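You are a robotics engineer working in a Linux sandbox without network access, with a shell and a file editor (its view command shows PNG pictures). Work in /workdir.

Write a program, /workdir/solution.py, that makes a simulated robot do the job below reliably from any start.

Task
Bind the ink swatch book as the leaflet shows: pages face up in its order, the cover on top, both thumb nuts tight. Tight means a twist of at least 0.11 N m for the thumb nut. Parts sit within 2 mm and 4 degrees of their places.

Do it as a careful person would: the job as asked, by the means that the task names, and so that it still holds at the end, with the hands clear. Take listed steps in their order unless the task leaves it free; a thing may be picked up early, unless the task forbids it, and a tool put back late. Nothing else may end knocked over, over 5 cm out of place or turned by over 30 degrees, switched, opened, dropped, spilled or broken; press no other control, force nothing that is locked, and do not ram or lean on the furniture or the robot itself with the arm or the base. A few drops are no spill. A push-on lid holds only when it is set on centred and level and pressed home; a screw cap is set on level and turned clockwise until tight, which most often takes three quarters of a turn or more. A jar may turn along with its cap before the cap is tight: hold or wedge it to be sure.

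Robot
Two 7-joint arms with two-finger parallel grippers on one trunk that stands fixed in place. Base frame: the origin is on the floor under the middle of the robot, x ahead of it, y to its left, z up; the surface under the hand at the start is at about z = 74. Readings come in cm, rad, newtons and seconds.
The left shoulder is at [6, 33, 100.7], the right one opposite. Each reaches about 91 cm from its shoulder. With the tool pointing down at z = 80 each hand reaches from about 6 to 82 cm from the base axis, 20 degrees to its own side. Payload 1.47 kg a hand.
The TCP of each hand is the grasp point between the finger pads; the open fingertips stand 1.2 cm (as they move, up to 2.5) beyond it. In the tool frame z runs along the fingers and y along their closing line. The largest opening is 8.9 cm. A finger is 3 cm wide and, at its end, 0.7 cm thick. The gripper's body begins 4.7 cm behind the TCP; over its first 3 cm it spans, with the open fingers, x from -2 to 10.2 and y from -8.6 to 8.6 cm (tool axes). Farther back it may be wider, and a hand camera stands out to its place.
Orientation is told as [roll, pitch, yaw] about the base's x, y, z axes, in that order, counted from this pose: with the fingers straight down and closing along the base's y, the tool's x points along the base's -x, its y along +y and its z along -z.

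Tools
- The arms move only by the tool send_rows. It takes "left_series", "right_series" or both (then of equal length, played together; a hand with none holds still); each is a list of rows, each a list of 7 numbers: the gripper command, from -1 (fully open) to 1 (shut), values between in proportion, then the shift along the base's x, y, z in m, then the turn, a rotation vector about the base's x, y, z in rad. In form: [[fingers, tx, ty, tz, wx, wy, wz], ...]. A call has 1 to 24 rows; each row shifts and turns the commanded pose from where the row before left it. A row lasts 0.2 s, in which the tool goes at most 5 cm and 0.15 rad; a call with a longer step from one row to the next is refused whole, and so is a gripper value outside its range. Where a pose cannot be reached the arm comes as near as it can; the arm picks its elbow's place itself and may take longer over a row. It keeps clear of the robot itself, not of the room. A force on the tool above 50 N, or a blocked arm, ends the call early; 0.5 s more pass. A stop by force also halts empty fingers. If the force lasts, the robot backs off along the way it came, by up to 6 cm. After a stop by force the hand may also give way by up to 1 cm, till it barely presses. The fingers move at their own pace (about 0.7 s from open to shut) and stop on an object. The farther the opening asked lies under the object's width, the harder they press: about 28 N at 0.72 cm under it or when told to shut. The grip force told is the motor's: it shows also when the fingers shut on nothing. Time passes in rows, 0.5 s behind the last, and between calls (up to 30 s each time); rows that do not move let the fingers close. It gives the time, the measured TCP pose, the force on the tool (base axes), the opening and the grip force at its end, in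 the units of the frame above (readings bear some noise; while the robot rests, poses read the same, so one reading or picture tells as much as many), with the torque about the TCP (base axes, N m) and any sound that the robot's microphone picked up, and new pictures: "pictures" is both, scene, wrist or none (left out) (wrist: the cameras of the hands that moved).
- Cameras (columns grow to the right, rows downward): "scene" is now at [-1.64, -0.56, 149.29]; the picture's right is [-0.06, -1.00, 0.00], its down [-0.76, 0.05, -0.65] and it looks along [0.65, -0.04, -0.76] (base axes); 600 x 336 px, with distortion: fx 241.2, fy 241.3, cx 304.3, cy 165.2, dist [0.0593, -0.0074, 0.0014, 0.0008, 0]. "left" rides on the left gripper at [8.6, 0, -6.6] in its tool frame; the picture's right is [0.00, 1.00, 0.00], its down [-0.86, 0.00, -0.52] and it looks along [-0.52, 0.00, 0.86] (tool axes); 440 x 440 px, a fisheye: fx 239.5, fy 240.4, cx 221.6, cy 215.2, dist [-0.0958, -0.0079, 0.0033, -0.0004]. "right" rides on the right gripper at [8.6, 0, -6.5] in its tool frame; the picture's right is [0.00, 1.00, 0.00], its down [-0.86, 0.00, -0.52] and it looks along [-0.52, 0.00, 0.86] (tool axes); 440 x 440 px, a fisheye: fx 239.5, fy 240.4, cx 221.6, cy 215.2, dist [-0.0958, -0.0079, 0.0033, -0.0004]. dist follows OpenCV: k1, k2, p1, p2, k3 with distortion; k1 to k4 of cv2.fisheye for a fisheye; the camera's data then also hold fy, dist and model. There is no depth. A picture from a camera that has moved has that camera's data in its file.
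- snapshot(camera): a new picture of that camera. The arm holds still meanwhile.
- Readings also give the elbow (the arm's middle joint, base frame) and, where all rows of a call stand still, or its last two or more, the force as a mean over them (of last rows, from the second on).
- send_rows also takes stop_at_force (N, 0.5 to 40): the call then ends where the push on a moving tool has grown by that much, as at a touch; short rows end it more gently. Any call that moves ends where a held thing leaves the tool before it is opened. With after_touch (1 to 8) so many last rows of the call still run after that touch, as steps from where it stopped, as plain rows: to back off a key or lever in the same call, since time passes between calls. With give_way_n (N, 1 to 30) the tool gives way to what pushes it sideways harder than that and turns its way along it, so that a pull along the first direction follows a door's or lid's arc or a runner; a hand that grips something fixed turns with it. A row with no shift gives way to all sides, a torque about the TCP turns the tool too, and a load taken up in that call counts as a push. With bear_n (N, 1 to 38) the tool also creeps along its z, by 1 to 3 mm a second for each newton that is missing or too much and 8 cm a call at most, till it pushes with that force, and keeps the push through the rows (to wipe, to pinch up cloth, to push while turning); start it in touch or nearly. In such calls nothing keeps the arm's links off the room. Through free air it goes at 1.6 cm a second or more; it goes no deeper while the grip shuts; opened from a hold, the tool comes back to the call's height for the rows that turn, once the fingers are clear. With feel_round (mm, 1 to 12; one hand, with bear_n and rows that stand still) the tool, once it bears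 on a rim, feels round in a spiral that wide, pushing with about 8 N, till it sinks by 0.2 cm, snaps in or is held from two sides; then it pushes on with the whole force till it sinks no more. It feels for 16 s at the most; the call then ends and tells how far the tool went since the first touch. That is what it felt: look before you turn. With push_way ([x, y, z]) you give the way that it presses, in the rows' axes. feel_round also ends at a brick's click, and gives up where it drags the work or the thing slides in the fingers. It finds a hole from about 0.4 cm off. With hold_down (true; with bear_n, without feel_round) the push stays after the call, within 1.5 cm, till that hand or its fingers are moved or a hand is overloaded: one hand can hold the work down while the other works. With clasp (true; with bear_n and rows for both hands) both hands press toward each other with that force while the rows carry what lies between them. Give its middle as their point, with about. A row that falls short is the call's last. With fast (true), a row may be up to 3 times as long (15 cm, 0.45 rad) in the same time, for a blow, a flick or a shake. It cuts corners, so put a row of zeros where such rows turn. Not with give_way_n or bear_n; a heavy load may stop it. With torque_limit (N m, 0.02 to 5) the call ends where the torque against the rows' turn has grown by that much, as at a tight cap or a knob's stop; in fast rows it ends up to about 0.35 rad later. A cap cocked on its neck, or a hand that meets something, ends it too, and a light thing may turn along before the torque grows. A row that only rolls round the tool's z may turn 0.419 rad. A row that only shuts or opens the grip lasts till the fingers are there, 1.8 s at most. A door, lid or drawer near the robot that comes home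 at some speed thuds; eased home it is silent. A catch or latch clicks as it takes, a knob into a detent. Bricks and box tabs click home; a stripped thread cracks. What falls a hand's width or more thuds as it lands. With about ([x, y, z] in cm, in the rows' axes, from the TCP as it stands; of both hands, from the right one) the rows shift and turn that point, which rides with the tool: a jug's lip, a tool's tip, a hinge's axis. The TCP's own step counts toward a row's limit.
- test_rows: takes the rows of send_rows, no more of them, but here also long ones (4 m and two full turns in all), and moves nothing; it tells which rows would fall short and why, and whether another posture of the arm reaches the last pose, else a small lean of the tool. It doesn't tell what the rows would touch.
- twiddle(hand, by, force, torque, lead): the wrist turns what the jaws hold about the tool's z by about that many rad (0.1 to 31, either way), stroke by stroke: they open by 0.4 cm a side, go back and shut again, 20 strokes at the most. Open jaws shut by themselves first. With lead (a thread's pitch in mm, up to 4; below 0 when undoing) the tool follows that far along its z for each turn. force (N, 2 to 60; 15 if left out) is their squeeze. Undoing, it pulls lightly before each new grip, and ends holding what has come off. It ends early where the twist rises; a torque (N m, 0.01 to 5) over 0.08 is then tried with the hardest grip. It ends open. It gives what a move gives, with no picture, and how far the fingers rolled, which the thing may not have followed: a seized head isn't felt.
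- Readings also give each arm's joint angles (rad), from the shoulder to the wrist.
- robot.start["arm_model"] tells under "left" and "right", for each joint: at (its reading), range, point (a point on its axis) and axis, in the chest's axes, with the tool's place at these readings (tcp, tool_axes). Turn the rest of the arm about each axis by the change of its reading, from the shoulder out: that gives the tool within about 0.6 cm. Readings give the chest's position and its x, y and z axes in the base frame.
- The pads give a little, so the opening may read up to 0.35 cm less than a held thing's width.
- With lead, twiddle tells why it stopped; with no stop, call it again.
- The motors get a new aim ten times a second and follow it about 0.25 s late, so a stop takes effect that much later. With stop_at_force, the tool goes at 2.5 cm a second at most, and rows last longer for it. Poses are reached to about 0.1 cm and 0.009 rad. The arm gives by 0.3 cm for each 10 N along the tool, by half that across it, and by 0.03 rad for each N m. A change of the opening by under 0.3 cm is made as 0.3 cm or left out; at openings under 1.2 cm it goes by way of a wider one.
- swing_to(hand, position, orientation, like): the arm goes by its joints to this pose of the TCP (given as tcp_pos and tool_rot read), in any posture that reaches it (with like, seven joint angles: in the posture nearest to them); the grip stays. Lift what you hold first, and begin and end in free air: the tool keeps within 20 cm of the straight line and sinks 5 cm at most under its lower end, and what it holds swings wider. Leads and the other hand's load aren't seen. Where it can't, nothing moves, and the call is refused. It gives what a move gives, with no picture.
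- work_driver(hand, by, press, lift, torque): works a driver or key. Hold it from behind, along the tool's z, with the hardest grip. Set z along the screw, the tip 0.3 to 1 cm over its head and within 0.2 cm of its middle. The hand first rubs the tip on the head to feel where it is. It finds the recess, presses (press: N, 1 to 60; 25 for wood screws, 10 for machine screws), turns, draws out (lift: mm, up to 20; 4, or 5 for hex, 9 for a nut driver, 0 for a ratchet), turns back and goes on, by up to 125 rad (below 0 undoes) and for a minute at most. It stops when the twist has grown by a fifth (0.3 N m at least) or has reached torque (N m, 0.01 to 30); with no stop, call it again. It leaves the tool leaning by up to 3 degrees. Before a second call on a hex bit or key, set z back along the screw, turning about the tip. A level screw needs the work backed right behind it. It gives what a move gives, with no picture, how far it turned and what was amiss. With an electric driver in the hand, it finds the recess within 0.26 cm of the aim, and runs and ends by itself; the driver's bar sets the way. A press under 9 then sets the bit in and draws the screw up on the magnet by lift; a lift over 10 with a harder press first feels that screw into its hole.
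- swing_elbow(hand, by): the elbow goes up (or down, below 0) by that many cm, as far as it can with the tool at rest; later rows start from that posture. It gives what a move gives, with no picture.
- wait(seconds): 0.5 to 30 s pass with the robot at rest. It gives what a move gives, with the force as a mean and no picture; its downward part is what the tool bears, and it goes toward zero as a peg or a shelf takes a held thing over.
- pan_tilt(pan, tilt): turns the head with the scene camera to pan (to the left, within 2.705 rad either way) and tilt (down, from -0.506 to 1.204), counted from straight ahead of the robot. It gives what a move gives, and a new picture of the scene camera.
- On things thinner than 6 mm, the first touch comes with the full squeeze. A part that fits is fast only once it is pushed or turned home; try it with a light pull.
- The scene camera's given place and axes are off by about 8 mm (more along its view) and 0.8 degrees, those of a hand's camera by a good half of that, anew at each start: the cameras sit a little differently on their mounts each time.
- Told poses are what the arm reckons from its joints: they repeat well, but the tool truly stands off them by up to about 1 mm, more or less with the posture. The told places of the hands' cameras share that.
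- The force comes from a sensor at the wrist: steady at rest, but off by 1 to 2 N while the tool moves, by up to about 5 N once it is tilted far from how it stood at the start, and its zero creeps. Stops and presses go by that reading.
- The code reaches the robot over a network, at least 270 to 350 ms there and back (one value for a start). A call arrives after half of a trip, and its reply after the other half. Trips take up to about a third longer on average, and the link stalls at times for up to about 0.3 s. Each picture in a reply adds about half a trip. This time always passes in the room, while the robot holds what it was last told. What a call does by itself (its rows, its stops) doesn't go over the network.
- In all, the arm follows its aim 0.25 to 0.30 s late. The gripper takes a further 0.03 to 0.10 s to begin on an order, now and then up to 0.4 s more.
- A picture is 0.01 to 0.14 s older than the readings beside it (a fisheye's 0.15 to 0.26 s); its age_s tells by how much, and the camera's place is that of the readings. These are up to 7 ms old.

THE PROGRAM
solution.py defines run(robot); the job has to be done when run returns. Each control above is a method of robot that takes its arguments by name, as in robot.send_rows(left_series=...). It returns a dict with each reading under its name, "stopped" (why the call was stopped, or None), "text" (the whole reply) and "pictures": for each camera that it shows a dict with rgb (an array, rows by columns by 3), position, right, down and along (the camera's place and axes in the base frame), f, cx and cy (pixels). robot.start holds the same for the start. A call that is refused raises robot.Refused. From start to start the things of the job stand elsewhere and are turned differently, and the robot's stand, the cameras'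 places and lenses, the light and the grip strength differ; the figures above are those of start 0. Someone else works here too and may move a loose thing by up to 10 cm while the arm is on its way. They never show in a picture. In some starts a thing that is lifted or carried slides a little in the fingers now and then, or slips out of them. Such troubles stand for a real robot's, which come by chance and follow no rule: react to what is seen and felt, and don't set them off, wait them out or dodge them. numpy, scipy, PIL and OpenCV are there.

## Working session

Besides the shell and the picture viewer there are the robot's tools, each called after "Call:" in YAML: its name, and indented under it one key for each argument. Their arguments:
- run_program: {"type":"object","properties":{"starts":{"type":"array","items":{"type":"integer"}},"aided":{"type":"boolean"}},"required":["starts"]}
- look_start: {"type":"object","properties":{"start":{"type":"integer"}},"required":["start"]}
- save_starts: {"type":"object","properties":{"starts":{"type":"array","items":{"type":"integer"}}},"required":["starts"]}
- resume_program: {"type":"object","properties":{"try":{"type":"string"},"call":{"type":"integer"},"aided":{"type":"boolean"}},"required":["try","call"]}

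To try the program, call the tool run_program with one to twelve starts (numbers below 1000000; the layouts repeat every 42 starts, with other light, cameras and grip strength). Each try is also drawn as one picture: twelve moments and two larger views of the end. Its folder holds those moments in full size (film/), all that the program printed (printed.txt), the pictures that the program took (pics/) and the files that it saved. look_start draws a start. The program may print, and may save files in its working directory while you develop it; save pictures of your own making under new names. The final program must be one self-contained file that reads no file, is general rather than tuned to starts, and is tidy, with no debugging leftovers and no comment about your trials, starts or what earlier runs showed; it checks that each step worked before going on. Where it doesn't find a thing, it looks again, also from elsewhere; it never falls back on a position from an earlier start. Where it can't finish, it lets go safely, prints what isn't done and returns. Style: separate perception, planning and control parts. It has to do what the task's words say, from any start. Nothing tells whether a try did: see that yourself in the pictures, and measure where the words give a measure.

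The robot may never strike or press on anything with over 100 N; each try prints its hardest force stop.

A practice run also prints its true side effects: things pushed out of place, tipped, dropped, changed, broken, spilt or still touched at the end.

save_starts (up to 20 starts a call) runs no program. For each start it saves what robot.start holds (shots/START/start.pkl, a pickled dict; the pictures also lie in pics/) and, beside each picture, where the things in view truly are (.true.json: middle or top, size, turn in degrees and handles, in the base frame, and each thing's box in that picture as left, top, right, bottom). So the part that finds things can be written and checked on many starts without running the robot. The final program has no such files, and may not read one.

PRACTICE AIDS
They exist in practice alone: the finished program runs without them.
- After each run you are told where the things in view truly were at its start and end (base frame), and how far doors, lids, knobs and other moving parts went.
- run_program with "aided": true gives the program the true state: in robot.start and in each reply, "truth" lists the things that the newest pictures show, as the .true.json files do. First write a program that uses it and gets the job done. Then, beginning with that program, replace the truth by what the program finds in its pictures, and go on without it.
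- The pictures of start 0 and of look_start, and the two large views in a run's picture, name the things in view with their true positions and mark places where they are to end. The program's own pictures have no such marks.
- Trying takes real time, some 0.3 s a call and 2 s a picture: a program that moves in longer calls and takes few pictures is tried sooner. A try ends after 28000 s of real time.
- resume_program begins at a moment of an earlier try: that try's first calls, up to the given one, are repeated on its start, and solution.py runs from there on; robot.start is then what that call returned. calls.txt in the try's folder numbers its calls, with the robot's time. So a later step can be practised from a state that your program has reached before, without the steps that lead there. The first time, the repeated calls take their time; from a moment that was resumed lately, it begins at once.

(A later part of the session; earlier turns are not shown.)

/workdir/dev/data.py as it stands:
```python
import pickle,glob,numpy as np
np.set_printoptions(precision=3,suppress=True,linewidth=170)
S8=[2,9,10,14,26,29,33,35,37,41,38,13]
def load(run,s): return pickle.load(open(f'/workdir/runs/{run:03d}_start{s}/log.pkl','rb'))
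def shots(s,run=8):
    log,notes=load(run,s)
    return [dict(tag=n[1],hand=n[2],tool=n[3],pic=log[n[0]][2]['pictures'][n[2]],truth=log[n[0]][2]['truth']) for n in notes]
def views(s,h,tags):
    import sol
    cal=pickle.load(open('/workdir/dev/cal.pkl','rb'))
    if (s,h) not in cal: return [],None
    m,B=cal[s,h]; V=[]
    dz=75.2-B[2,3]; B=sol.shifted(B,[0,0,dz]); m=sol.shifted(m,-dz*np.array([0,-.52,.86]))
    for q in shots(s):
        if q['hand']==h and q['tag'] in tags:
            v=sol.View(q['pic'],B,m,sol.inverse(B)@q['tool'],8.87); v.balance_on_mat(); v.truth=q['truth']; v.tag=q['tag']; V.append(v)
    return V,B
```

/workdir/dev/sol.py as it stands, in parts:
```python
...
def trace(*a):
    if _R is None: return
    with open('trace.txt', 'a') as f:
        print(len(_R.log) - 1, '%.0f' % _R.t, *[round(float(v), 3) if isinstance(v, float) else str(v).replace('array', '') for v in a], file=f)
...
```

```bash
cd /workdir/dev && cat src/e_arm.py
```

```text
# =============================================================================
# Control
# =============================================================================

class Arm:
    """One arm with its gripper and camera. Each arm has its own estimate of where the board is."""

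    HOME_POSTURE = [0.2, 0.3, 0, 1.7, 0, 1.1, -2.55]

    def __init__(self, robot, name):
        self.robot, self.name = robot, name
        self.side = 1 if name == "left" else -1
        self.reading = robot.start
        self.board, self.mount = pose_of((60, 0, TABLE_GUESS - TABLE_Z)), np.eye(4)
        self.grip, self.aim = FULL_OPENING, self.measured

    def read(self, key):
        return np.asarray(self.reading[f"{self.name}_{key}"])

    @property
    def measured(self):
        """The tool's pose in the base frame."""
        return pose_of(self.read("tcp_pos"), Rotation.from_euler("xyz", self.read("tool_rot")).as_matrix() @ TOOL_DOWN)

    @property
    def tool(self):
        return inverse(self.board) @ self.measured

    @property
    def target(self):
        return inverse(self.board) @ self.aim

    @property
    def opening(self):
        return float(self.read("opening"))

    @property
    def twist(self):
        return float(self.read("wrist_torque")[2])

    @property
    def reach(self):
        return Reach(carry(inverse(self.board), (6, 33 * self.side, 100.7)))

    def track_aim(self, gain=1.0):
        """Rows count from the commanded pose, which is not told: it is estimated from where the tool arrives."""
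        shift, turn = difference(self.measured, self.aim)
        self.aim = pose_of(self.aim[:3, 3] + gain * shift, rotation(gain * turn) @ self.aim[:3, :3])

    def send(self, steps, **options):
        """Plays steps (shift and turn in the base frame); gives the reason if they were stopped."""
        fingers = float(np.clip(1 - 2 * self.grip / FULL_OPENING, -1, 1))
        rows = [[fingers, *map(float, shift / 100), *map(float, turn)] for shift, turn in steps]
        for first in range(0, len(rows), 24):
            self.reading = self.robot.send_rows(**{f"{self.name}_series": rows[first:first + 24]}, **options)
            if self.reading["stopped"]:
                trace("stopped", self.name, self.reading["stopped"][30:62], self.reading["stopped"][-22:], self.tool[:3, 3], self.read("ft_force"))  # dev
                self.track_aim()
                return self.reading["stopped"]
        return None

    def follow(self, poses, pace=4.0, spin=0.14, **options):
        """Moves through poses, by at most `pace` and `spin` a row; gives the reason if it was stopped."""
        steps = []
        for pose in poses:
            shift, turn = difference(self.board @ pose, self.aim)
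            count = int(np.ceil(max(np.linalg.norm(shift) / pace, np.linalg.norm(turn) / spin, 0.1)))
            steps += [(shift / count, turn / count)] * count
            self.aim = self.board @ pose
        return self.send(steps, **options)

    def move(self, *poses, **options):
        """Moves through free air and comes to rest."""
        stopped = self.follow(poses + poses[-1:], **options)
        if stopped and "left the tool" in stopped:
            raise Trouble("a part has slipped from the fingers")
        if stopped or np.any(gap(self.measured, self.aim) > (0.7, 0.06)):
            trace("short", self.name, gap(self.measured, self.aim), self.read("joint angles"), self.target[:3, 3], [l for l in self.reading["text"].split("\n") if "reach" in l])  # dev
            self.track_aim()
            raise Stuck(f"the {self.name} hand did not arrive")
        self.track_aim(0.4)

    def rise(self, height, **options):
        self.move(shifted(self.target, height * Z), **options)

    def lower(self, pose, force, pace=0.25):
        """Moves slowly to a pose; tells whether it met something on the way."""
        return self.follow([pose], pace=pace, stop_at_force=force) is not None

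    def travel(self, goal, layout):
        """Rises to free air and goes to the free air nearest to a pose."""
        self.move(*route(self.target, goal, max(self.grip, self.opening), self.reach, layout))

    def set_fingers(self, width):
        if width != self.grip:
            self.grip = width
            self.send([(np.zeros(3), np.zeros(3))] * 2)

    def take(self, width, squeeze):
        """Shuts the fingers on a thing of this width and checks that it is there."""
        self.set_fingers(width - squeeze)
        trace("take", self.name, width, self.opening, self.read("gripper_force"), self.read("ft_force"))  # dev
        if not self.holds(width):
            raise Trouble("the fingers missed")

    def holds(self, width):
        return self.read("gripper_force") > 2 and abs(self.opening - width) < 0.45

    def steady_twist(self, count=5):
        """The mean of several readings of the torque about the vertical."""
        twists = []
        for _ in range(count):
            self.reading = self.robot.wait(seconds=0.5)
            twists.append(self.twist)
        trace("twists", twists)  # dev
        return np.mean(twists)

    def look(self):
        picture = self.robot.snapshot(camera=self.name)["pictures"][self.name]
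        view = View(picture, self.board, self.mount, self.tool, self.opening)
        view.balance_on_mat()
        self.robot.note("look", self.name, self.board, self.mount, self.tool, self.opening)  # dev
        return view

    def swing_home(self):
        """Goes high over the arm's own side of the table, with the elbow up and the wrist unwound."""
        self.reading = self.robot.swing_to(hand=self.name, position=[48, 24 * self.side, 100],
                                           orientation=[0, 0, 0.4 * self.side], like=self.HOME_POSTURE)
        self.track_aim()

    def park(self, layout):
        """Goes out of the other hand's way."""
        place = carry(inverse(self.board), (52, 42 * self.side, 97))
        self.travel(self.reach.tool_at(np.r_[place, 0, 0, self.reach.wrist(self.target).clip(-2, 2)]), layout)
```

```bash
cd /workdir/dev && cat src/f_job.py
```

```text
# =============================================================================
# The job
# =============================================================================

ATTEMPTS = 10
SHEET_SQUEEZE, NUT_SQUEEZE, SPIN_SQUEEZE = 0.45, 0.75, 0.5  # how far under a thing's width the fingers are sent
LEAST_TWIST, AMPLE_TWIST = 0.135, 0.17  # N m, both with a margin over the 0.11 that counts as tight


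class Bench:
    """Both arms and what they know of the table."""

    def __init__(self, robot):
        self.robot = robot
        self.arms = {name: Arm(robot, name) for name in ("left", "right")}
        self.at_work = set(self.arms)
        self.layout = Layout()
        self.order = None

    @property
    def reaches(self):
        return {name: arm.reach for name, arm in self.arms.items()}

    def use(self, hand):
        """One arm, with the other out of its way."""
        for other in self.at_work - {hand}:
            self.arms[other].park(self.layout)
        self.at_work = {hand}
        return self.arms[hand]

    def hands_near(self, place):
        return sorted(self.arms, key=lambda hand: np.linalg.norm(self.arms[hand].reach.shoulder - place))

    def look_from(self, arm, place, wrist, lean=0.0):
        """A picture with the tool as near a place as may be; a wrist angle above 0 turns the camera inward."""
        place = np.asarray(place, float)
        arm.travel(pose_of(place, tool_axes(arm.reach.yaw_for(place, -arm.side * wrist), lean)), self.layout)
        return arm.look()

    def recover(self, trouble):
        """Frees the hands after a step has failed."""
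        trace("TROUBLE", trouble)  # dev
        for arm in (self.arms[hand] for hand in self.at_work):
            if arm.grip < arm.opening - 0.15:
                self.let_down(arm)
            arm.follow([shifted(arm.target, 4 * Z)], pace=1)
            if isinstance(trouble, Stuck):
                arm.follow([shifted(arm.target, 8 * Z + 4 * arm.reach.inward(arm.target[:3, 3]))], pace=2)
                arm.swing_home()
            arm.set_fingers(FULL_OPENING)

    def let_down(self, arm):
        """Lowers what a hand holds till it rests on something, and lets go."""
        arm.lower(shifted(arm.target, -max(0.0, self.layout.headroom(arm.target, arm.opening) - 0.1) * Z), 4)
        arm.set_fingers(arm.opening + 1)

    def set_aside(self, arm, load):
        """Puts what a hand holds down on the mat, to be taken afresh."""
        arm.travel(plan_setting_aside(arm.target, load, arm.reach, self.layout), self.layout)
        self.let_down(arm)

    def persist(self, step, *arguments):
        """Repeats a step till it gives a result."""
        reason = "it would not go"
        self.layout.mishaps = 0
        for _ in range(ATTEMPTS):
            try:
                result = step(*arguments)
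                if result:
                    return result
            except Trouble as trouble:
                reason = trouble
                self.layout.mishaps += 1
                self.recover(trouble)
        raise Trouble(reason)

    def withdraw(self):
        for arm in self.arms.values():
            arm.park(self.layout)
            arm.set_fingers(FULL_OPENING)
        return True

    # ---- Getting to know the table

    def get_bearings(self):
        for arm in self.arms.values():
            arm.swing_home()
        self.find_board()
        for hand in self.arms:
            self.persist(self.calibrate_camera, hand)
            self.order = self.order or self.persist(self.read_order)
            self.survey([hand])
            self.persist(self.feel_height, hand)

    def find_board(self):
        """Finds the binding frame from high above, from one place after another."""
        for (x, y), arm in product(((48, 24), (58, 14), (42, 12), (58, 36)), self.arms.values()):
            arm.move(inverse(arm.board) @ pose_of((x, y * arm.side, 100), tool_axes(0.4 * arm.side)))
            frame = find_frame([arm.look()], (30, 45), 1.5)
            if frame is not None:
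                board = arm.board @ levelled(frame, 0.0)
                for each in self.arms.values():
                    each.board = board
                return
        raise Trouble("the binding board is not in sight")

    def calibrate_camera(self, hand):
        arm = self.use(hand)
        stances = ((2.3, 0), (1.2, -0.35), (1.2, 0.5), (0, 0), (-1.2, 0.3), (-2.0, 0))
        arm.mount, board = calibrate([self.look_from(arm, (0, 0, 8), wrist, lean) for wrist, lean in stances])
        arm.board = arm.board @ board
        trace("calibrated", hand, arm.board[:3, 3], yaw_of(arm.board), arm.mount[:3, 3])  # dev
        return True

    def feel_height(self, hand):
        """Corrects the heights that a camera tells by a light touch on the mat."""
        arm = self.use(hand)
        arm.set_fingers(2.0)
        touches = (pinch(spot, tool_axes(arm.reach.yaw_for(spot, -1.2 * arm.side)), arm.opening)
                   for spot in self.layout.free_spots(Rect(0, 6.0, 6.0), -4 * X))
        touch = next((pose for pose in touches if arm.reach.slack(pose) > 1), None)
        if touch is None:
            raise Trouble("there is no bare mat to touch")
        arm.travel(touch, self.layout)
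        if arm.lower(shifted(touch, 0.7 * Z), 4, pace=0.5) or not arm.lower(shifted(touch, -0.8 * Z), 3, pace=0.07):
            raise Trouble("the mat is not at the height that the pictures tell")
        error = pose_of((arm.tool[2, 3] - touch[2, 3]) * Z)
        camera = inverse(arm.board) @ camera_pose(self.robot.snapshot(camera=hand)["pictures"][hand])
        arm.board, arm.mount = arm.board @ error, inverse(camera) @ error @ camera @ arm.mount
        trace("felt", hand, error[2, 3], arm.board[2, 3], arm.read("ft_force"))  # dev
        arm.rise(3)
        arm.set_fingers(FULL_OPENING)
        return True

    def overviews(self, hand):
        arm = self.use(hand)
        arm.set_fingers(FULL_OPENING)
        return [self.look_from(arm, (x, y * arm.side, 15), wrist, 0.25)
                for x, y, wrist in ((0, 5, 0.6), (2, 20, 0.8), (-10, 20, 1.2), (-14, 4, 0.6))]

    def survey(self, hands):
        """Notes the loose sheets and nuts on these hands' sides of the table."""
        for hand in hands:
            views, layout = self.overviews(hand), self.layout
            side = self.arms[hand].side
            for sheet in (sheet for sheet in PAGES + [COVER] if sheet not in layout.bound):
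                pose = find_sheet(views, sheet, (BOARD.x, 15 * side, RISER_Z), (26, 26), layout.drawings())
                if pose is not None and (pose[1, 3] * side > -3 or sheet not in layout.sheets):
                    self.note_sheet(sheet, pose)
            seen = [place for place in spot_nuts(views, layout.not_nuts()) if place[1] * side > -3]
            layout.nuts = seen + [place for place in layout.nuts if place[1] * side < 0
                                  and all(np.linalg.norm(place - other) > 2 for other in seen)]
            trace("survey", hand, {s.name: p[:3, 3] for s, p in layout.sheets.items()}, layout.nuts)  # dev

    def note_sheet(self, sheet, pose):
        pose = self.layout.sheets[sheet] = settled_sheet(pose)
        if abs(pose[2, 3] - RISER_Z - SHEET_THICKNESS) < 0.5 and outside(FRAME, pose[:3, 3]) > 3:
            self.layout.risers.setdefault(sheet, levelled(pose, RISER_Z))
        return pose

    def read_order(self):
        """The pages from the bottom up, as the leaflet shows them."""
        for (y, lean), hand in product(((0, -0.6), (-10, -0.6), (-18, -0.5), (6, -0.4)), self.arms):
            reading = read_leaflet(self.look_from(self.use(hand), (-4, y, 19), 2.4, lean))
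            if reading:
                order, self.layout.leaflet = reading
                return order
        raise Trouble("the leaflet cannot be read")


class SheetWork:
    """Puts one sheet onto the posts."""

    def __init__(self, bench, sheet):
        self.bench, self.layout, self.sheet = bench, bench.layout, sheet
        self.width = sheet.outline.depth
        self.place = self.layout.place_of(sheet)

    def attempt(self):
        """Brings the sheet one move nearer to its place; tells whether it is there."""
        pose = self.locate()
        if not self.threaded(pose):
            hand, hold, goal = plan_sheet_move(self.sheet, pose, self.bench.reaches, self.layout.without(self.sheet))
            trace("plan", self.sheet.name, hand, pose[:3, 3], hold[:3, 3], hold[:3, 2], goal[:3, 3])  # dev
            arm = self.bench.use(hand)
            hold = self.pick(arm, pose, hold)
            pose = self.lay(arm, hold, goal)
        if self.threaded(pose) and not self.seated(pose):
            self.press_down()
        elif self.threaded(pose):
            del self.layout.sheets[self.sheet]
            self.layout.bound.append(self.sheet)
        return self.sheet in self.layout.bound

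    def threaded(self, pose):
        holes = carry(pose, holes_of(self.sheet))
        misses = (holes - list(POSTS.values()))[:, :2]
        return np.linalg.norm(misses, axis=1).max() < 0.22 and holes[:, 2].max() < POST_TIP_Z - 0.1

    def seated(self, pose):
        return np.all(carry(pose, holes_of(self.sheet))[:, 2] < self.place[2, 3] + 0.45)

    def sighting(self, view, guess):
        """The sheet's pose as a close picture shows it against the binding frame, or None."""
        pose = track_sheet([view], self.sheet, guess)
        if pose is None or outside(FRAME, pose[:3, 3]) > 0:
            return pose
        error = sighting_error(view, [(pose, grown(self.sheet.outline, 0.2))])
        trace("sighting", (inverse(error) @ pose)[:3, 3], difference(inverse(error) @ pose, guess), error[:3, 3])  # dev
        return inverse(error) @ pose

    def locate(self):
        """The sheet's pose from close by; if it has gone from where it was, the table is searched."""
        if self.sheet not in self.layout.sheets or self.layout.mishaps == 2:
            self.bench.survey(self.bench.arms)
        last = self.layout.sheets.pop(self.sheet, None)
        if last is not None:
            arm = self.bench.use(self.bench.hands_near(last[:3, 3])[0])
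            arm.set_fingers(FULL_OPENING)
            view = self.bench.look_from(arm, (*last[:2, 3], 10), 1.2)
            for height in (min(last[2, 3], 1.0), MAT_Z, 1.6):
                pose = find_sheet([view], self.sheet, (*last[:2, 3], height), (13, 13), self.layout.drawings())
                pose = pose if pose is None else self.sighting(view, pose)
                if pose is not None:
                    return self.note(pose)
        raise Trouble(f"the {self.sheet.name} sheet is not in sight")

    def note(self, pose):
        noted = self.bench.note_sheet(self.sheet, pose)
        return pose if self.threaded(pose) else noted

    def pick(self, arm, pose, hold):
        """Takes the sheet by its long edges; gives the tool's pose in the sheet's axes."""
        arm.travel(pose @ hold, self.layout)
        arm.set_fingers(self.width + SHEET_PLAY)
        arm.move(shifted(pose @ hold, 2 * Z))
        latest = self.sighting(arm.look(), pose)
        if latest is None or np.any(gap(latest, pose) > (0.7, 0.2)):
            raise Trouble(f"the {self.sheet.name} sheet has moved")
        pose = self.note(latest)
        arm.move(shifted(pose @ hold, 1.3 * Z))
        if arm.lower(pose @ hold, 7) and arm.tool[2, 3] > (pose @ hold)[2, 3] + 0.2:
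            raise Trouble("the fingers met something on the way down")
        arm.take(self.width, SHEET_SQUEEZE)
        return inverse(pose) @ arm.tool

    def held(self, arm, hold):
        """The pose of the sheet in the fingers."""
        pose = self.sighting(arm.look(), arm.tool @ inverse(hold)) if arm.holds(self.width) else None
        if pose is None:
            raise Trouble(f"the {self.sheet.name} sheet has slipped")
        return pose

    def lay(self, arm, hold, goal):
        """Carries the sheet to a pose, lets go and gives the pose that it is then seen in."""
        del self.layout.sheets[self.sheet]
        try:
            arm.rise(1.5, pace=0.8)
            hold = self.line_up(arm, hold, goal)
        except Trouble as trouble:
            if arm.holds(self.width) and not isinstance(trouble, Stuck):
                self.bench.set_aside(arm, self.sheet.outline)
            raise
        else:
            down = goal @ hold
            arm.lower(shifted(down, max(0.0, 0.1 - self.layout.headroom(down, self.width)) * Z), 6)
        finally:
            self.layout.sheets[self.sheet] = levelled(arm.tool @ inverse(hold), RISER_Z)
        arm.set_fingers(self.width + SHEET_PLAY)
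        arm.rise(3, pace=1)
        arm.set_fingers(FULL_OPENING)
        pose = self.sighting(arm.look(), goal)
        if pose is None:
            raise Trouble(f"the {self.sheet.name} sheet is not where it was laid")
        return self.note(pose)

    def line_up(self, arm, hold, goal):
        """Brings the sheet over a pose and, at the posts, onto their tips; gives the hold as it then is."""
        over = levelled(goal, POST_TIP_Z + 0.6)
        arm.travel(over @ hold, self.layout)
        arm.move(shifted(over @ hold, 0.5 * Z))
        for _ in range(8):
            hold, former = inverse(flattened(self.held(arm, hold))) @ arm.tool, hold
            if tilt_of(hold @ pose_of(axes=TOOL_DOWN)) > 0.55 or arm.reach.slack(over @ hold) < -0.4:
                break
            arm.move(over @ hold, pace=0.5)
            if np.any(gap(hold, former) > (0.5, 0.1)):
                continue
            if not self.threaded(goal):
                return hold
            arm.lower(levelled(goal, POST_TIP_Z - 0.5) @ hold, 4, pace=0.12)
            if self.threaded(self.held(arm, hold)):
                return hold
            arm.move(over @ hold, pace=0.5)
        raise Trouble(f"the {self.sheet.name} sheet does not go onto the posts")

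    def press_down(self):
        """Pushes a sheet that hangs on the posts down between them."""
        arm = self.bench.use(self.bench.hands_near(POST_X * X)[0])
        spot = np.array([POST_X, 0, self.place[2, 3]])
        push = pinch(spot, tool_axes(arm.reach.yaw_for(spot, 0), min(0.6, turning_lean(POST_X * X, arm.reach))), 2.0)
        arm.travel(push, self.layout)
        arm.set_fingers(2.0)
        arm.lower(shifted(push, -0.3 * Z), 4, pace=0.15)
        arm.rise(3)


class NutWork:
    """Puts a thumb nut onto one post and tightens it."""

    def __init__(self, bench, name):
        self.bench, self.layout, self.name = bench, bench.layout, name
        self.post = POSTS[name]
        self.seat = len(self.layout.bound) * SHEET_THICKNESS + NUT_FOOT
        self.height = THREAD_TOP_Z + NUT_FOOT  # of the nut's middle
        self.hand = min(bench.hands_near(self.post), key=lambda hand: turning_lean(self.post, bench.reaches[hand]))
        self.layout.nuts.sort(key=lambda place: -place[1] * self.post[1])

    def attempt(self):
        """Brings a nut one step nearer to being tight on the post; tells whether it is."""
        if self.name not in self.layout.capped:
            self.fetch()
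        return self.name in self.layout.capped and self.screw_down()

    def locate(self):
        """The pose of a loose nut from close by; it is no longer listed in the layout."""
        if not self.layout.nuts:
            self.bench.survey(self.bench.arms)
        if not self.layout.nuts:
            raise Trouble("no loose nut is in sight")
        place = self.layout.nuts.pop(0)
        arm = self.bench.use(self.bench.hands_near(place)[0])
        arm.set_fingers(FULL_OPENING)
        views = []
        for _ in range(7):
            view = self.bench.look_from(arm, (*place[:2], 4.6), (-1.6, 0.2, 2.0)[len(views)])
            spots = [spot for spot in spot_nuts([view], self.layout.not_nuts()) if np.linalg.norm(spot - place) < 13
                     and all(np.linalg.norm(spot - other) > 2 for other in self.layout.nuts)]
            if not spots:
                break
            spot = min(spots, key=lambda spot: np.linalg.norm(spot - place))
            place, views = (place, views + [view]) if np.linalg.norm(spot - place) < 2.5 else (spot, [])
            if len(views) == 3:
                pose = measure_nut(views, place)
                if pose is not None:
                    trace("nut", pose[:3, 3], pose[:3, 2])  # dev
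                    return settled_nut(pose, self.layout)
                place, views = spot, []
        raise Trouble("a nut is not where it was seen")

    def fetch(self):
        """Sets a nut on the post, or else stands it upright where it can be taken there."""
        nut, reaches = self.locate(), self.bench.reaches
        hands = self.bench.hands_near(nut[:3, 3])
        for hand in (hands[0], self.hand):
            grasp = plan_nut_to_post(nut, self.post, reaches[hand], self.layout)
            if grasp:
                _, lean, tool = grasp
                return self.carry(self.bench.use(hand), nut, tool, self.set_on_post, lean)
        for hand in hands:
            righting = plan_righting(nut, reaches[hand], self.layout)
            if righting:
                _, tool, lean = righting
                goal = plan_staging(nut, tool, lean, hand, reaches, self.layout)
                trace("stage", hand, tool[:3, 2], reaches[hand].wrist(tool), carry(inverse(tool), nut[:3, 3]), lean, goal[:3, 3])  # dev
                return self.carry(self.bench.use(hand), nut, tool, self.set_on_mat, goal)
        raise Trouble("a nut lies where the fingers cannot take it")

    def carry(self, arm, nut, tool, put, *how):
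        """Takes the nut and puts it somewhere; unless that is the post, notes where it is left."""
        try:
            put(arm, self.pick(arm, nut, tool), *how)
        except Trouble as trouble:
            if arm.holds(2 * NUT_RADIUS) and not isinstance(trouble, Stuck):
                self.bench.set_aside(arm, NUT_OUTLINE)
            raise
        finally:
            if self.name not in self.layout.capped:
                self.layout.nuts.insert(0, carry(arm.tool, 2 * Z) * [1, 1, 0])

    def pick(self, arm, nut, tool):
        """Takes and lifts the nut; gives its middle in tool axes."""
        arm.travel(tool, self.layout)
        arm.set_fingers(NUT_OPENING)
        arm.move(shifted(tool, 2.2 * Z))
        seen = track_nut([arm.look()], nut, (1, 1, abs(nut[2, 2]) < 0.99))
        if seen is None or np.linalg.norm((seen - nut[:3, 3])[:2]) > 0.6:
            raise Trouble("the nut has moved")
        if arm.lower(tool, 4) and arm.tool[2, 3] > tool[2, 3] + 0.3:
            raise Trouble("the fingers met something on the way down")
        arm.take(2 * NUT_RADIUS, NUT_SQUEEZE)
        held = carry(inverse(arm.tool), nut[:3, 3]) * [1, 0, 1]
        arm.rise(2, pace=0.8)
        return held

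    def set_on_mat(self, arm, _, goal):
        arm.travel(goal, self.layout)
        arm.move(shifted(goal, 1.2 * Z), pace=1.5)
        arm.lower(goal, 4, pace=0.15)
        arm.set_fingers(NUT_OPENING)
        arm.rise(3, pace=1)

    def set_on_post(self, arm, held, lean):
        """Lowers the held nut onto the post's tip and gives it its first turn."""
        yaws = stroke_yaws(self.post, lean, arm.reach)
        yaws = yaws[max(0, len(yaws) // 2 - 12):][:25]

        def holding(height, yaw, aside=0.0):
            axes = tool_axes(yaw, lean)
            return pose_of(self.post + height * Z + aside - axes @ held, axes)

        over, self.height = POST_TIP_Z + NUT_FOOT + 0.35, THREAD_TOP_Z + NUT_FOOT
        arm.travel(holding(over, yaws[0]), self.layout)
        for aside in (0, 0, 0, *0.12 * circle(4)):
            arm.move(holding(over + 0.3, yaws[0], aside), pace=0.5)
            expected = carry(arm.tool, held)
            seen = track_nut([arm.look()], pose_of(expected), (1, 1, 0))
            if seen is None or np.linalg.norm(seen - expected) > 0.22 or not arm.holds(2 * NUT_RADIUS):
                raise Trouble("the nut has slipped")
            arm.move(holding(over, yaws[0], aside))
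            arm.lower(holding(self.height - 0.5, yaws[0], aside), 3, pace=0.08)
            height = carry(arm.tool, held)[2]
            trace("set on", aside, carry(arm.tool, held), arm.read("ft_force"))  # dev
            if abs(height - self.height) < 0.18:
                break
        else:
            raise Trouble("the nut does not go onto the post")
        arm.follow([holding(height - self.lead(yaws[0] - yaw), yaw) for yaw in yaws[1:]])
        arm.set_fingers(NUT_OPENING)
        self.layout.capped.append(self.name)
        self.hand = arm.name if lean == 0 else self.hand

    @staticmethod
    def lead(angle):
        return angle * THREAD_PITCH / (2 * np.pi)

    def screw_down(self):
        """Runs the nut down the post stroke by stroke and tightens it; tells whether it is tight on the cover."""
        arm = self.bench.use(self.hand)
        lean = turning_lean(self.post, arm.reach)
        yaws = stroke_yaws(self.post, lean, arm.reach)
        quick = dict(spin=0.41) if lean == 0 else {}
        every = 4 if lean == 0 else 1

        def stroke():
            return [nut_hold(self.post + (self.height - self.lead(yaws[0] - yaw)) * Z, yaw, lean, bite=0.2)
                    for yaw in yaws]

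        arm.travel(stroke()[0], self.layout)
        self.height = np.clip(self.seen_height(arm), self.seat, self.height)
        arm.set_fingers(NUT_OPENING)
        if arm.lower(stroke()[0], 4):
            raise Trouble("the fingers met something on the way down")
        for _ in range(int(1.2 / self.lead(yaws[0] - yaws[-1]))):
            arm.take(2 * NUT_RADIUS, SPIN_SQUEEZE)
            stiff = arm.follow(stroke()[every::every], torque_limit=0.09, **quick)
            turned = self.wind_back(arm, stroke(), every, **quick)
            self.height = max(self.seat, self.height - self.lead(turned))
            arm.move(stroke()[0])
            if stiff or self.height == self.seat:
                if self.tighten(arm, stroke()):
                    arm.set_fingers(NUT_OPENING)
                    arm.rise(2.5, pace=0.8)
                    return self.seen_height(arm) < self.seat + 0.3
                self.wind_back(arm, stroke(), every, **quick)
        raise Trouble("the nut does not come tight")

    @staticmethod
    def reached(arm, stroke):
        """The number of the pose in a stroke that the hand has come to."""
        return int(np.argmin([gap(pose, arm.target)[1] for pose in stroke]))

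    def wind_back(self, arm, stroke, every, **options):
        """Opens the fingers and turns them back to the start of a stroke; gives the angle."""
        arm.set_fingers(NUT_OPENING)
        last = self.reached(arm, stroke)
        arm.move(stroke[last])
        arm.move(*stroke[last::-every], stroke[0], **options)
        return last * gap(stroke[0], stroke[1])[1]

    def tighten(self, arm, stroke):
        """Turns the nut with the hardest grip, in the end step by step; tells whether it bore enough twist."""
        zero = arm.steady_twist()
        arm.take(2 * NUT_RADIUS, 2 * NUT_RADIUS)
        if not arm.follow(stroke[1:-10], torque_limit=0.11):
            return False
        most = 0.0
        for pose in stroke[self.reached(arm, stroke) + 1:][:14]:
            trace("twist", arm.twist - zero, arm.read("gripper_force"))  # dev
            if arm.twist - zero > LEAST_TWIST:
                most = max(most, arm.steady_twist() - zero)
            if most > AMPLE_TWIST:
                break
            arm.follow([pose])
        return most > LEAST_TWIST

    def seen_height(self, arm):
        """How high the nut on the post is in a picture from where the hand is."""
        arm.set_fingers(FULL_OPENING)
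        seen = track_nut([arm.look()], pose_of(self.post + self.height * Z), (0, 0, 1))
        if seen is None:
            self.layout.capped.remove(self.name)
            raise Trouble("the nut is not on its post")
        return seen[2]


def run(robot):
    bench = Bench(robot)
    undone = [f"the {sheet.name} sheet is not on the posts" for sheet in PAGES + [COVER]]
    undone += [f"the {name} nut is not tight" for name in POSTS]
    try:
        bench.get_bearings()
        for sheet in bench.order + [COVER]:
            bench.persist(SheetWork(bench, sheet).attempt)
            undone.remove(f"the {sheet.name} sheet is not on the posts")
        checkpoint(bench)  # dev
        for name in POSTS:
            bench.persist(NutWork(bench, name).attempt)
            undone.remove(f"the {name} nut is not tight")
    except Trouble as trouble:
        print(f"Stopped, as {trouble}. Not done: {'; '.join(undone)}.")
    bench.withdraw()
```

```bash
cd /workdir/dev && cat mkexp.py summ.py ed.py show.py; ls /workdir/runs | tail -30; cut -c1-200 /workdir/runs/012_start26/trace.txt | sed -n '1,200p' | grep -v twists | tail -90
```

```text
# mkexp.py RUN START CALL expfile : builds solution.py that restores the state and runs exp(bench)
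import sys,pickle,base64
run,s,call,f=sys.argv[1:]
st=open(f'/workdir/runs/{int(run):03d}_start{s}/state{call}.pkl','rb').read()
src=open('/workdir/dev/sol.py').read()+f'''
import base64
def _run(robot):
    st=_pk.loads(base64.b64decode({base64.b64encode(st)!r}))
    bench=Bench(robot); L=bench.layout
    for n,a in bench.arms.items(): a.__dict__.update(st['arms'][n]); a.arrivals=2
    bench.at_work=st['at_work']; L.leaflet=st['leaflet']; L.nuts=st['nuts']; L.capped=st['capped']; L.bound=PAGES+[COVER]
    L.risers={{s:st['risers'][s.name] for s in L.bound if s.name in st['risers']}}
    exp(bench)
'''+open(f).read()
open('/workdir/solution.py','w').write(src)
import sys,glob,re
for d in sorted(glob.glob('/workdir/runs/%03d_*'%int(sys.argv[1])),key=lambda d:int(d.split('start')[1])):
    try: L=open(d+'/trace.txt').read().split('\n')
    except: continue
    print('==',d.split('/')[-1],'set-on',sum('set on' in l for l in L),'stage',sum(' stage ' in l for l in L),'plans',sum(' plan ' in l for l in L),'tw',[round(sum(eval(l.split('twists')[1]))/5,3) for l in L if 'twists' in l])
    T=[l for l in L if re.search('TROUBLE|REFUSED|Error|short ',l)]
    for l in T[:int(sys.argv[2]) if len(sys.argv)>2 else 8]: print('    ',l[:200].replace('TROUBLE ',''))
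def edit(name,*pairs):
    p='/workdir/dev/src/'+name; s=open(p).read()
    for a,b in zip(pairs[::2],pairs[1::2]):
        if s.count(a)!=1: print('!!',name,s.count(a),a[:70]); continue
        s=s.replace(a,b)
    open(p,'w').write(s)
def block(name,start,end,new):
    p='/workdir/dev/src/'+name; s=open(p).read()
    assert s.count(start)==1,(start,s.count(start))
    i=s.index(start); j=s.index(end,i+1) if end else len(s)
    open(p,'w').write(s[:i]+new+s[j:])
import sys
from data import *; from mont import mont
from sol import *
def getviews(run,s):
    log,notes=load(run,s); V={}
    for n in notes:
        if n[1]!='look': continue
        V[n[0]]=n
    return log,V
def view(log,n):
    v=View(log[n[0]][2]['pictures'][n[2]],*n[3:7]); v.balance_on_mat(); v.board=n[3]; v.truth=log[n[0]][2].get('truth'); return v
if __name__=='__main__':
    run,s=int(sys.argv[1]),int(sys.argv[2]); log,V=getviews(run,s); ims=[]
    for c in sys.argv[3].split(','):
        k=max(k for k in V if k<=int(c)); v=view(log,V[k]); im=(v.rgb*1.3).clip(0,255).astype(np.uint8).copy()
        cv2.putText(im,str(k),(5,20),0,.7,(255,255,0),2); ims.append(im)
    mont(ims,3,sc=float(sys.argv[4]) if len(sys.argv)>4 else 1)
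006_start0
007_start20
007_start26
008_start10
008_start13
008_start14
008_start2
008_start26
008_start29
008_start33
008_start35
008_start37
008_start38
008_start41
008_start9
009_start0
009_start2
009_start41
010_start0
010_start2
010_start41
011_start2
012_start10
012_start14
012_start2
012_start26
012_start33
012_start35
012_start41
012_start9
315 582 twist 0.18 28.6
321 590 twist 0.17 28.1
327 598 twist 0.15 28.5
333 606 twist 0.07 28.0
334 607 twist 0.01 27.3
335 608 twist 0.12 28.0
336 609 twist 0.2 27.9
342 617 twist 0.16 27.4
352 632 take left 2.05 2.06 20.7 [-0.4  0.3 -0.4]
353 633 stopped left the torque grew by the amount as s now the measured one [1.547 4.61  4.185] [-1.  -0.8 -0.3]
363 647 take left 2.05 2.06 27.8 [-0.1  0.   0.4]
364 649 stopped left the torque grew by the amount as s now the measured one [1.557 4.55  4.185] [-0.5  0.3 -0.2]
364 649 twist -0.102 27.2
365 650 twist 0.128 27.9
366 651 twist 0.028 27.8
367 652 twist 0.058 28.3
368 653 twist 0.168 28.1
374 661 twist 0.168 27.7
380 669 twist 0.108 28.0
381 670 twist 0.058 27.6
382 671 twist 0.038 27.6
383 672 twist 0.088 28.2
384 673 twist 0.168 27.6
390 682 twist 0.128 28.1
391 683 twist 0.108 28.1
392 684 twist 0.048 27.5
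397 692 take left 2.05 2.06 16.8 [ 0.  -0.1 -0.5]
398 693 stopped left the torque grew by the amount as s now the measured one [1.577 4.57  4.145] [-1.2 -0.7 -0.4]
408 707 take left 2.05 2.06 27.5 [-0.1  0.2 -0.7]
409 708 stopped left the torque grew by the amount as s now the measured one [1.567 4.59  4.095] [-1.1  0.  -0.3]
409 708 twist -0.072 27.9
410 710 twist 0.148 27.5
416 718 twist 0.068 28.1
417 719 twist -0.002 27.5
418 720 twist 0.128 27.3
419 721 twist 0.178 28.3
425 729 twist 0.168 27.9
431 737 twist 0.118 27.9
432 738 twist 0.028 27.8
433 740 twist 0.098 27.8
434 741 twist 0.228 27.7
440 749 twist 0.178 27.9
446 756 twist 0.118 28.0
447 758 twist 0.018 27.0
452 766 take left 2.05 2.06 16.9 [ 0.2 -0.2 -0.1]
453 767 stopped left the torque grew by the amount as s now the measured one [1.557 4.61  4.155] [-0.7 -0.5 -0.2]
463 781 take left 2.05 2.06 28.2 [-0.6 -0.6 -0.3]
464 782 stopped left the torque grew by the amount as s now the measured one [1.567 4.6   4.145] [-0.3 -0.6 -0.2]
464 782 twist -0.032 28.2
465 784 twist 0.118 27.4
466 785 twist 0.068 27.9
467 787 twist 0.028 27.6
468 788 twist 0.078 28.3
469 789 twist 0.188 28.0
475 798 twist 0.128 28.0
476 798 twist 0.128 27.5
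477 800 twist 0.068 28.4
478 801 twist 0.018 27.9
479 802 twist 0.148 28.5
485 810 twist 0.178 27.9
491 818 twist 0.118 27.6
492 819 twist 0.088 28.3
497 828 take left 2.05 2.03 16.4 [ 0.2 -0.2 -0.6]
498 829 stopped left the torque grew by the amount as s now the measured one [1.567 4.61  4.205] [-0.3 -0.7 -0.1]
508 843 take left 2.05 2.06 27.8 [0.  0.2 0. ]
509 844 stopped left the torque grew by the amount as s now the measured one [1.567 4.59  4.185] [ 0.1 -0.3 -0.3]
509 844 twist -0.028 27.6
510 845 twist 0.152 28.1
516 853 twist 0.112 28.5
517 854 twist 0.062 27.8
518 856 twist 0.042 28.0
519 857 twist 0.182 28.7
525 865 twist 0.202 27.8
531 873 twist 0.122 27.8
532 874 twist 0.082 27.4
533 875 twist 0.022 27.8
534 877 twist 0.102 27.5
535 878 twist 0.172 27.9
541 886 twist 0.132 28.4
542 888 twist 0.082 28.2
547 896 take left 2.05 2.03 17.1 [ 0.3 -0.2 -0.7]
548 897 stopped left the torque grew by the amount as s now the measured one [1.587 4.6   4.185] [-0.3 -0.3 -0.2]
558 911 take left 2.05 2.03 27.8 [ 0.2  0.4 -0.4]
559 912 stopped left the torque grew by the amount as s now the measured one [1.537 4.57  4.185] [ 0.1 -0.7 -0.3]
559 912 twist 0.034 28.1
560 914 twist 0.184 28.0
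566 922 twist 0.154 28.0
572 930 twist 0.094 28.1
573 931 twist 0.044 28.2
574 932 twist 0.114 27.8
```

```bash
cd /workdir/dev && cut -c1-220 /workdir/runs/012_start26/trace.txt | awk '$1>=170 && $1<=345'; ls /workdir/runs/012_start26 /workdir/runs/010_start2 /workdir/runs/011_start2; ls old; ls /workdir/*.py /tmp/*.py 2>/dev/null
```

```text
171 316 sighting [1.374 0.01  1.171] (([0.024, 0.01 , 0.021]), ([-0.002,  0.004, -0.003])) [ 0.023 -0.011  0.019]
171 316 CHECKPOINT
178 334 nut [ 9.464 25.312  0.474] [-0.015 -0.01   1.   ]
183 347 track_nut [-0.011 -0.051  0.   ] 0.094
185 352 take left 2.05 2.03 27.5 [0.1 0.1 0.1]
189 358 track_nut [-0.015 -0.048  0.   ] 0.374
191 363 stopped left  the force on the tool changed b  along as the tool got [1.557 4.62  4.435] [-0.3  0.1 -0.1]
191 363 set on 0 [1.552 4.624 2.343] [-0.3  0.1 -0.1]
197 380 track_nut [ 0.     0.    -0.048] 0.141
200 387 take left 2.05 2.03 16.8 [ 0.2  0.1 -0.4]
206 400 take left 2.05 2.06 16.4 [-0.2  0.1 -0.1]
212 414 take left 2.05 2.06 16.4 [-0.2  0.  -0.1]
218 428 take left 2.05 2.06 17.0 [ 0.  -0.1 -0.1]
224 441 take left 2.05 2.06 17.3 [-0.2  0.   0. ]
230 456 take left 2.05 2.06 17.0 [-0.1  0.  -0.4]
236 469 take left 2.05 2.06 17.0 [0.  0.  0.1]
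242 483 take left 2.05 2.06 16.5 [ 0.2  0.1 -0.4]
243 485 stopped left the torque grew by the amount as s now the measured one [1.537 4.59  4.185] [-0.8  0.1 -0.2]
252 499 twists [0.0, 0.0, 0.0, 0.0, 0.0]
253 500 take left 2.05 2.03 28.0 [ 0.1  0.5 -0.1]
254 502 stopped left the torque grew by the amount as s now the measured one [1.577 4.64  4.145] [-0.4  0.6 -0.1]
254 502 twist -0.08 28.1
255 504 twist 0.1 28.1
256 505 twist 0.13 27.8
257 506 twist 0.12 28.0
258 507 twist 0.14 28.2
263 514 twists [0.06, 0.05, 0.05, 0.05, 0.06]
264 515 twist 0.21 28.0
269 521 twists [0.1, 0.08, 0.06, 0.06, 0.06]
270 522 twist 0.17 28.0
275 529 twists [0.1, 0.07, 0.06, 0.05, 0.05]
276 530 twist 0.11 27.7
277 532 twist 0.11 28.1
278 533 twist 0.03 27.8
279 534 twist 0.06 28.0
280 535 twist 0.19 28.5
285 542 twists [0.09, 0.07, 0.07, 0.07, 0.07]
286 543 twist 0.13 27.7
287 544 twist 0.11 27.7
292 552 take left 2.05 2.06 20.9 [-0.4  0.2 -0.6]
293 553 stopped left the torque grew by the amount as s now the measured one [1.517 4.6   4.145] [-0.6  0.3 -0.6]
302 565 twists [0.0, 0.0, 0.0, 0.0, 0.0]
303 567 take left 2.05 2.06 27.9 [ 0.1 -0.3 -0.3]
304 569 stopped left the torque grew by the amount as s now the measured one [1.587 4.56  4.165] [-0.6  0.2 -0.4]
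304 569 twist -0.11 28.3
305 570 twist 0.2 27.6
310 576 twists [0.09, 0.06, 0.06, 0.06, 0.06]
311 578 twist 0.12 27.4
312 579 twist 0.1 27.8
313 580 twist 0.04 28.3
314 581 twist 0.06 28.0
315 582 twist 0.18 28.6
320 589 twists [0.11, 0.09, 0.06, 0.04, 0.06]
321 590 twist 0.17 28.1
326 597 twists [0.08, 0.04, 0.07, 0.06, 0.05]
327 598 twist 0.15 28.5
332 605 twists [0.08, 0.06, 0.06, 0.06, 0.05]
333 606 twist 0.07 28.0
334 607 twist 0.01 27.3
335 608 twist 0.12 28.0
336 609 twist 0.2 27.9
341 616 twists [0.09, 0.07, 0.06, 0.07, 0.07]
342 617 twist 0.16 27.4
/workdir/runs/010_start2:
calls.txt
film
film.png
log.pkl
pics
printed.txt
solution.py
state181.pkl
state236.pkl
trace.txt

/workdir/runs/011_start2:
calls.txt
film
film.png
log.pkl
pics
printed.txt
solution.py
trace.txt

/workdir/runs/012_start26:
calls.txt
film
film.png
log.pkl
pics
printed.txt
solution.py
state171.pkl
trace.txt
sol1.py
src1
/tmp/a.py
/tmp/e.py
/workdir/solution.py
/workdir/tab.py
/workdir/tab2.py
```

```bash
cd /workdir/dev && cut -c1-220 /workdir/runs/011_start2/trace.txt | head -80; cut -c1-260 /workdir/runs/010_start2/trace.txt | tail -40
```

```text
1 470 open [ 0.   -0.04  0.  ]
2 474 back [-0.04  0.    0.01]
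3 476 take left 2.05 2.07 23.6 [-0.4  0.2 -0.2]
3 476 shut [-0.01 -0.05  0.01]
4 478 1 [-0.07  0.01  0.07] [-0.3  0.7  0.1] 23.3 []
5 479 2 [ 0.   -0.05  0.05] [-0.4  0.  -0.2] 23.4 []
6 480 3 [-0.04 -0.01  0.07] [-0.1  0.   0.3] 23.6 []
7 481 4 [-0.04 -0.02  0.09] [-0.3  0.   0.2] 24.2 []
8 482 5 [-0.01  0.    0.07] [0.  0.3 0. ] 23.7 []
9 483 6 [-0.03 -0.04  0.06] [-0.3  0.4  0. ] 23.7 []
10 484 7 [-0.05  0.01  0.09] [-0.3  0.1  0.1] 23.3 []
11 485 8 [-0.05  0.01  0.13] [-0.3  0.2 -0.4] 23.5 []
12 485 [([65.0, 5.1, 76.9], 128.0), ([46.6, 8.1, 75.0], -92.0), ([63.5, 0.6, 76.1], -91.0)]
13 487 9 [-0.04 -0.01  0.13] [-0.2  0.3  0. ] 23.0 []
14 488 10 [-0.02  0.01  0.11] [ 0.   0.1 -0.2] 23.5 []
15 489 11 [-0.02 -0.02  0.1 ] [ 0.   0.2 -0.1] 23.7 []
16 490 12 [-0.01 -0.01  0.09] [-0.4  0.3  0. ] 23.6 []
17 491 13 [-0.06  0.01  0.06] [0.3 0.2 0.2] 22.3 []
18 492 14 [-0.03  0.01  0.07] [ 0.5 -0.1  0.1] 22.7 []
19 494 15 [-0.01 -0.01  0.11] [-0.1  0.4  0.1] 22.5 []
20 495 16 [0.02 0.02 0.12] [ 0.   0.1 -0.2] 22.3 []
21 495 [([65.0, 5.1, 76.9], 121.0), ([46.6, 8.1, 75.0], -92.0), ([63.5, 0.6, 76.1], -91.0)]
22 496 17 [-0.01  0.03  0.15] [-0.5 -0.1  0.1] 22.6 []
23 497 18 [-0.04  0.    0.17] [ 0.   0.1 -0.1] 22.1 []
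24 498 19 [-0.04  0.    0.15] [ 0.1  0.3 -0.1] 23.1 []
25 500 20 [0.   0.02 0.16] [ 0.2 -0.1  0.1] 23.0 []
26 501 21 [0.04 0.03 0.19] [ 0.3  0.1 -0.1] 22.8 []
27 502 22 [0.   0.06 0.21] [0.2 0.  0.3] 22.7 []
28 503 23 [-0.04  0.    0.21] [-0.2 -0.1  0.1] 22.8 []
29 504 24 [-0.01 -0.01  0.17] [ 0.   0.  -0.1] 22.9 []
30 504 [([65.0, 5.1, 76.9], 105.0), ([46.6, 8.1, 75.0], -92.0), ([63.5, 0.6, 76.1], -91.0)]
31 506 25 [-0.07  0.04  0.19] [0.1 0.7 0. ] 23.0 []
32 507 26 [-0.03  0.    0.18] [-0.2 -0.1  0. ] 23.1 []
33 508 27 [-0.02  0.01  0.13] [ 0.1 -0.2 -0.3] 23.6 []
34 509 28 [-0.01  0.03  0.11] [0.3 0.4 0. ] 23.4 []
35 510 29 [0.   0.   0.11] [0.  0.1 0.2] 22.6 []
36 511 30 [-0.01 -0.01  0.07] [ 0.  -0.3 -0.2] 23.2 []
37 512 31 [ 0.01 -0.03  0.05] [ 0.  -0.1 -0.1] 22.9 []
38 513 32 [ 0.01 -0.02  0.1 ] [ 0.  -0.1 -0.1] 22.7 []
39 513 [([65.0, 5.1, 76.9], 103.0), ([46.6, 8.1, 75.0], -92.0), ([63.5, 0.6, 76.1], -91.0)]
40 515 33 [0.   0.02 0.15] [ 0.3 -0.1  0. ] 21.7 []
41 516 34 [-0.1   0.08  0.19] [ 0.3  0.4 -0.2] 22.6 []
42 518 35 [ 0.08 -0.08  0.14] [1.1 1.1 0. ] 23.0 []
43 519 36 [ 0.1  -0.03  0.18] [ 1.2  1.9 -0.3] 22.9 []
44 520 37 [ 0.05 -0.03  0.18] [1.1 2.6 0. ] 23.7 []
45 521 38 [ 0.01 -0.05  0.16] [1.3 3.1 0.1] 24.1 []
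46 523 39 [-0.03 -0.02  0.07] [ 0.3 -0.1  0.1] 23.4 []
46 523 time_s: 522.9
left_tcp_pos: [65.02, 5.2, 79.3]
left_tool_rot: [-0.002, 0.0, 2.259]
left_ft_force: [0.3, -0.1, 0.1]
left_wrist_torque: [-0.03, -0.02, 0.07]
left_opening: 2.07
left_gripper_force: 23.4
left_joint angles: [0.628, 0.838, -0.269, 1.346, 0.237, 0.99, -0.569]
left_elbow: [27.2, 19.3, 116.5]
right_tcp_pos: [52.09, -41.99, 97.05]
right_tool_rot: [0.0, 0.0, -2.273]
right_ft_force: [-0.2, -0.1, 0.3]
right_wrist_torque: [0.02, -0.02, 0.01]
right_opening: 8.88
right_gripper_force: 0.1
right_joint angles: [0.155, -0.002, -0.347, 2.032, 0.0, 1.11, -1.061]
right_elbow: [11.09, -34.01, 129.98]
left joints allow a turn about the tool's z of: [2.967, -4.014]
chest position: [-0.01, -0.0, 100.69]
chest axes: [[1.0, 0.0, 0.0], [0.0, 1.0, 0.0], [0.0, 0.0, 1.0]]
head pan, tilt: [-0.382, 0.806]
195 360 track_nut [-0.021  0.003  0.   ] 0.169
199 366 track_nut [-0.048  0.03   0.   ] 0.361
201 371 stopped left  the force on the tool changed b  along as the tool got [1.569 4.673 4.419] [ 0.1 -0.2  0.3]
201 371 set on 0 [-0.029 -0.     2.029] 2.389 [ 0.1 -0.2  0.3]
202 377 first turn [-0.4 -2.4 -1.2] 0.02
207 390 take left 2.05 2.07 9.0 [-0.3 -0.1  0. ]
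208 393 stroke [1.629 4.654 4.579] [ 0.4 -1.   0.2] 0.03 8.5
211 400 take left 2.05 2.07 9.9 [-0.1  0.   0.1]
212 405 stroke [1.519 4.633 4.439] [-0.9 -2.  -0.3] 0.0 8.1
215 412 take left 2.05 2.07 9.2 [-0.1  0.2  0. ]
216 416 stroke [1.579 4.603 4.349] [ 0.3  0.2 -0.3] -0.01 8.8
219 422 take left 2.05 2.07 9.3 [ 0.   0.1 -0.1]
220 427 stroke [1.499 4.633 4.219] [-0.6 -1.6  0.1] 0.02 9.2
223 434 take left 2.05 2.07 8.8 [ 0.6 -0.1 -0.1]
224 438 stroke [1.509 4.603 4.119] [ 0.  -0.7 -0.1] 0.02 8.7
227 445 take left 2.05 2.07 9.1 [0.  0.2 0.2]
228 449 stroke [1.579 4.583 3.999] [ 0.6  0.  -0.1] 0.0 8.5
231 455 take left 2.05 2.07 9.6 [ 0.2 -0.1 -0.1]
232 459 stroke [1.569 4.633 4.019] [ 0.1  0.  -0.3] 0.02 8.7
235 466 take left 2.05 2.07 9.4 [ 0.   0.2 -0.1]
236 468 stopped left the torque grew by the amount as s now the measured one [1.559 4.653 3.909] [-1.2 -0.2  0.1]
236 468 stroke [1.559 4.653 3.909] [-1.2 -0.2  0.1] -0.04 8.9
236 468 CHECKPOINT
236 468 Traceback (most recent call last):
  File "solution.py", line 1508, in run
    try: _run(_R)
         ~~~~^^^^
  File "solution.py", line 1472, in run
    bench.persist(NutWork(bench, name).attempt)
    ~~~~~~~~~~~~~^^^^^^^^^^^^^^^^^^^^^^^^^^^^^^
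  File "solution.py", line 1092, in persist
    result = step(*arguments)
  File "solution.py", line 1334, in attempt
    return self.name in self.layout.capped and self.screw_down()
                                               ~~~~~~~~~~~~~~~^^
  File "solution.py", line 1454, in screw_down
    checkpoint(self.bench); raise SystemExit  # dev
                            ^^^^^^^^^^^^^^^^
SystemExit
```

```bash
cd /workdir/dev && cat /tmp/e.py; cat > /tmp/e2.py <<'EOF'
def exp(bench):
    r=bench.robot; arm=bench.arms['left']
    def ang(tag):
        o=r.snapshot(camera='scene')
        trace('ANGLE',tag,[(t.get('middle') or t.get('top'),t.get('turn')) for t in TR(o)])
    def TR(o):
        t=o['truth']; t=t if isinstance(t,list) else t.get('things',t)
        return [x for x in t if 'nut' in str(x.get('name'))]
EOF
python3 -c "
from data import *
log,notes=load(11,2)
for n,kw,o in log:
    if o.get('truth'): print(n,kw,str(o['truth'])[:1500]); break
"
```

```text
def exp(bench):
    arm=bench.arms['left']; r=bench.robot
    def nut(): return [(t['centre'],t['yaw']) for t in arm.reading.get('truth',[]) if 'nut' in t['name'] or 'plate' in t['name']]
    arm.set_fingers(NUT_OPENING); trace('open',arm.read('wrist_torque'))
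    y=arm.reach.yaw_for(POSTS['left'],1.5)
    P=lambda y: nut_hold(POSTS['left']+1.85*Z,y,0,bite=.25)
    y0=arm.reach.yaw_for(POSTS['left'],arm.reach.wrist(arm.target))
    arm.move(*[P(a) for a in np.linspace(y0,y,10)]); trace('back',arm.read('wrist_torque'))
    arm.take(2.05,.75); trace('shut',arm.read('wrist_torque'))
    for k in range(1,40):
        st=arm.follow([P(y-.05*k)])
        trace(k,arm.read('wrist_torque'),arm.read('ft_force'),arm.read('gripper_force'),[l for l in arm.reading['text'].split('\n') if 'sound' in l or 'hear' in l or 'crack' in l])
        if k%8==0: arm.reading['truth']=r.snapshot(camera='left')['truth']; trace(nut())
    trace(arm.reading['text'][:1500])
start {} [{'name': 'green swatch page', 'centre': [63.6, 0.6, 75.3], 'size': [13.2, 5.4, 0.2], 'yaw': -89.0, 'tilt': 0, 'foot_top_z': [75.2, 75.4]}, {'name': 'gold swatch page', 'centre': [63.9, 0.6, 75.5], 'size': [13.2, 4.8, 0.2], 'yaw': -89.0, 'tilt': 0, 'foot_top_z': [75.4, 75.7]}, {'name': 'red swatch page', 'centre': [64.2, 0.6, 75.8], 'size': [13.2, 4.2, 0.2], 'yaw': -90.0, 'tilt': 0, 'foot_top_z': [75.7, 75.9]}, {'name': 'blue swatch page', 'centre': [64.5, 0.6, 76.0], 'size': [13.2, 3.6, 0.2], 'yaw': -90.0, 'tilt': 0, 'foot_top_z': [75.9, 76.1]}, {'name': 'swatch book cover', 'centre': [64.8, 0.6, 76.3], 'size': [13.2, 3.0, 0.2], 'yaw': -90.0, 'tilt': 0, 'foot_top_z': [76.1, 76.4]}, {'name': 'thumb nut', 'centre': [65.0, 5.2, 76.9], 'size': [2.1, 2.1, 1.1], 'yaw': 151.0, 'tilt': 0, 'foot_top_z': [76.4, 77.5]}, {'name': 'thumb nut', 'centre': [46.6, 8.1, 75.0], 'size': [2.1, 2.1, 1.1], 'yaw': -92.0, 'tilt': 90, 'foot_top_z': [73.5, 76.5]}, {'name': 'binding plate', 'centre': [63.5, 0.6, 76.1], 'size': [13.2, 5.7, 2.4], 'yaw': -90.0, 'tilt': 0, 'foot_top_z': [74.9, 77.3]}, {'name':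 'binding board', 'centre': [61.5, 0.5, 74.8], 'size': [54.0, 28.0, 1.7], 'yaw': -90.0, 'tilt': 0, 'foot_top_z': [74.0, 75.7]}, {'name': 'swatch book leaflet', 'centre': [87.3, 10.8, 87.3], 'size': [42.0, 19.3, 26.5], 'yaw': -91.0, 'tilt': 0, 'foot_top_z': [74.0, 100.5]}]
```

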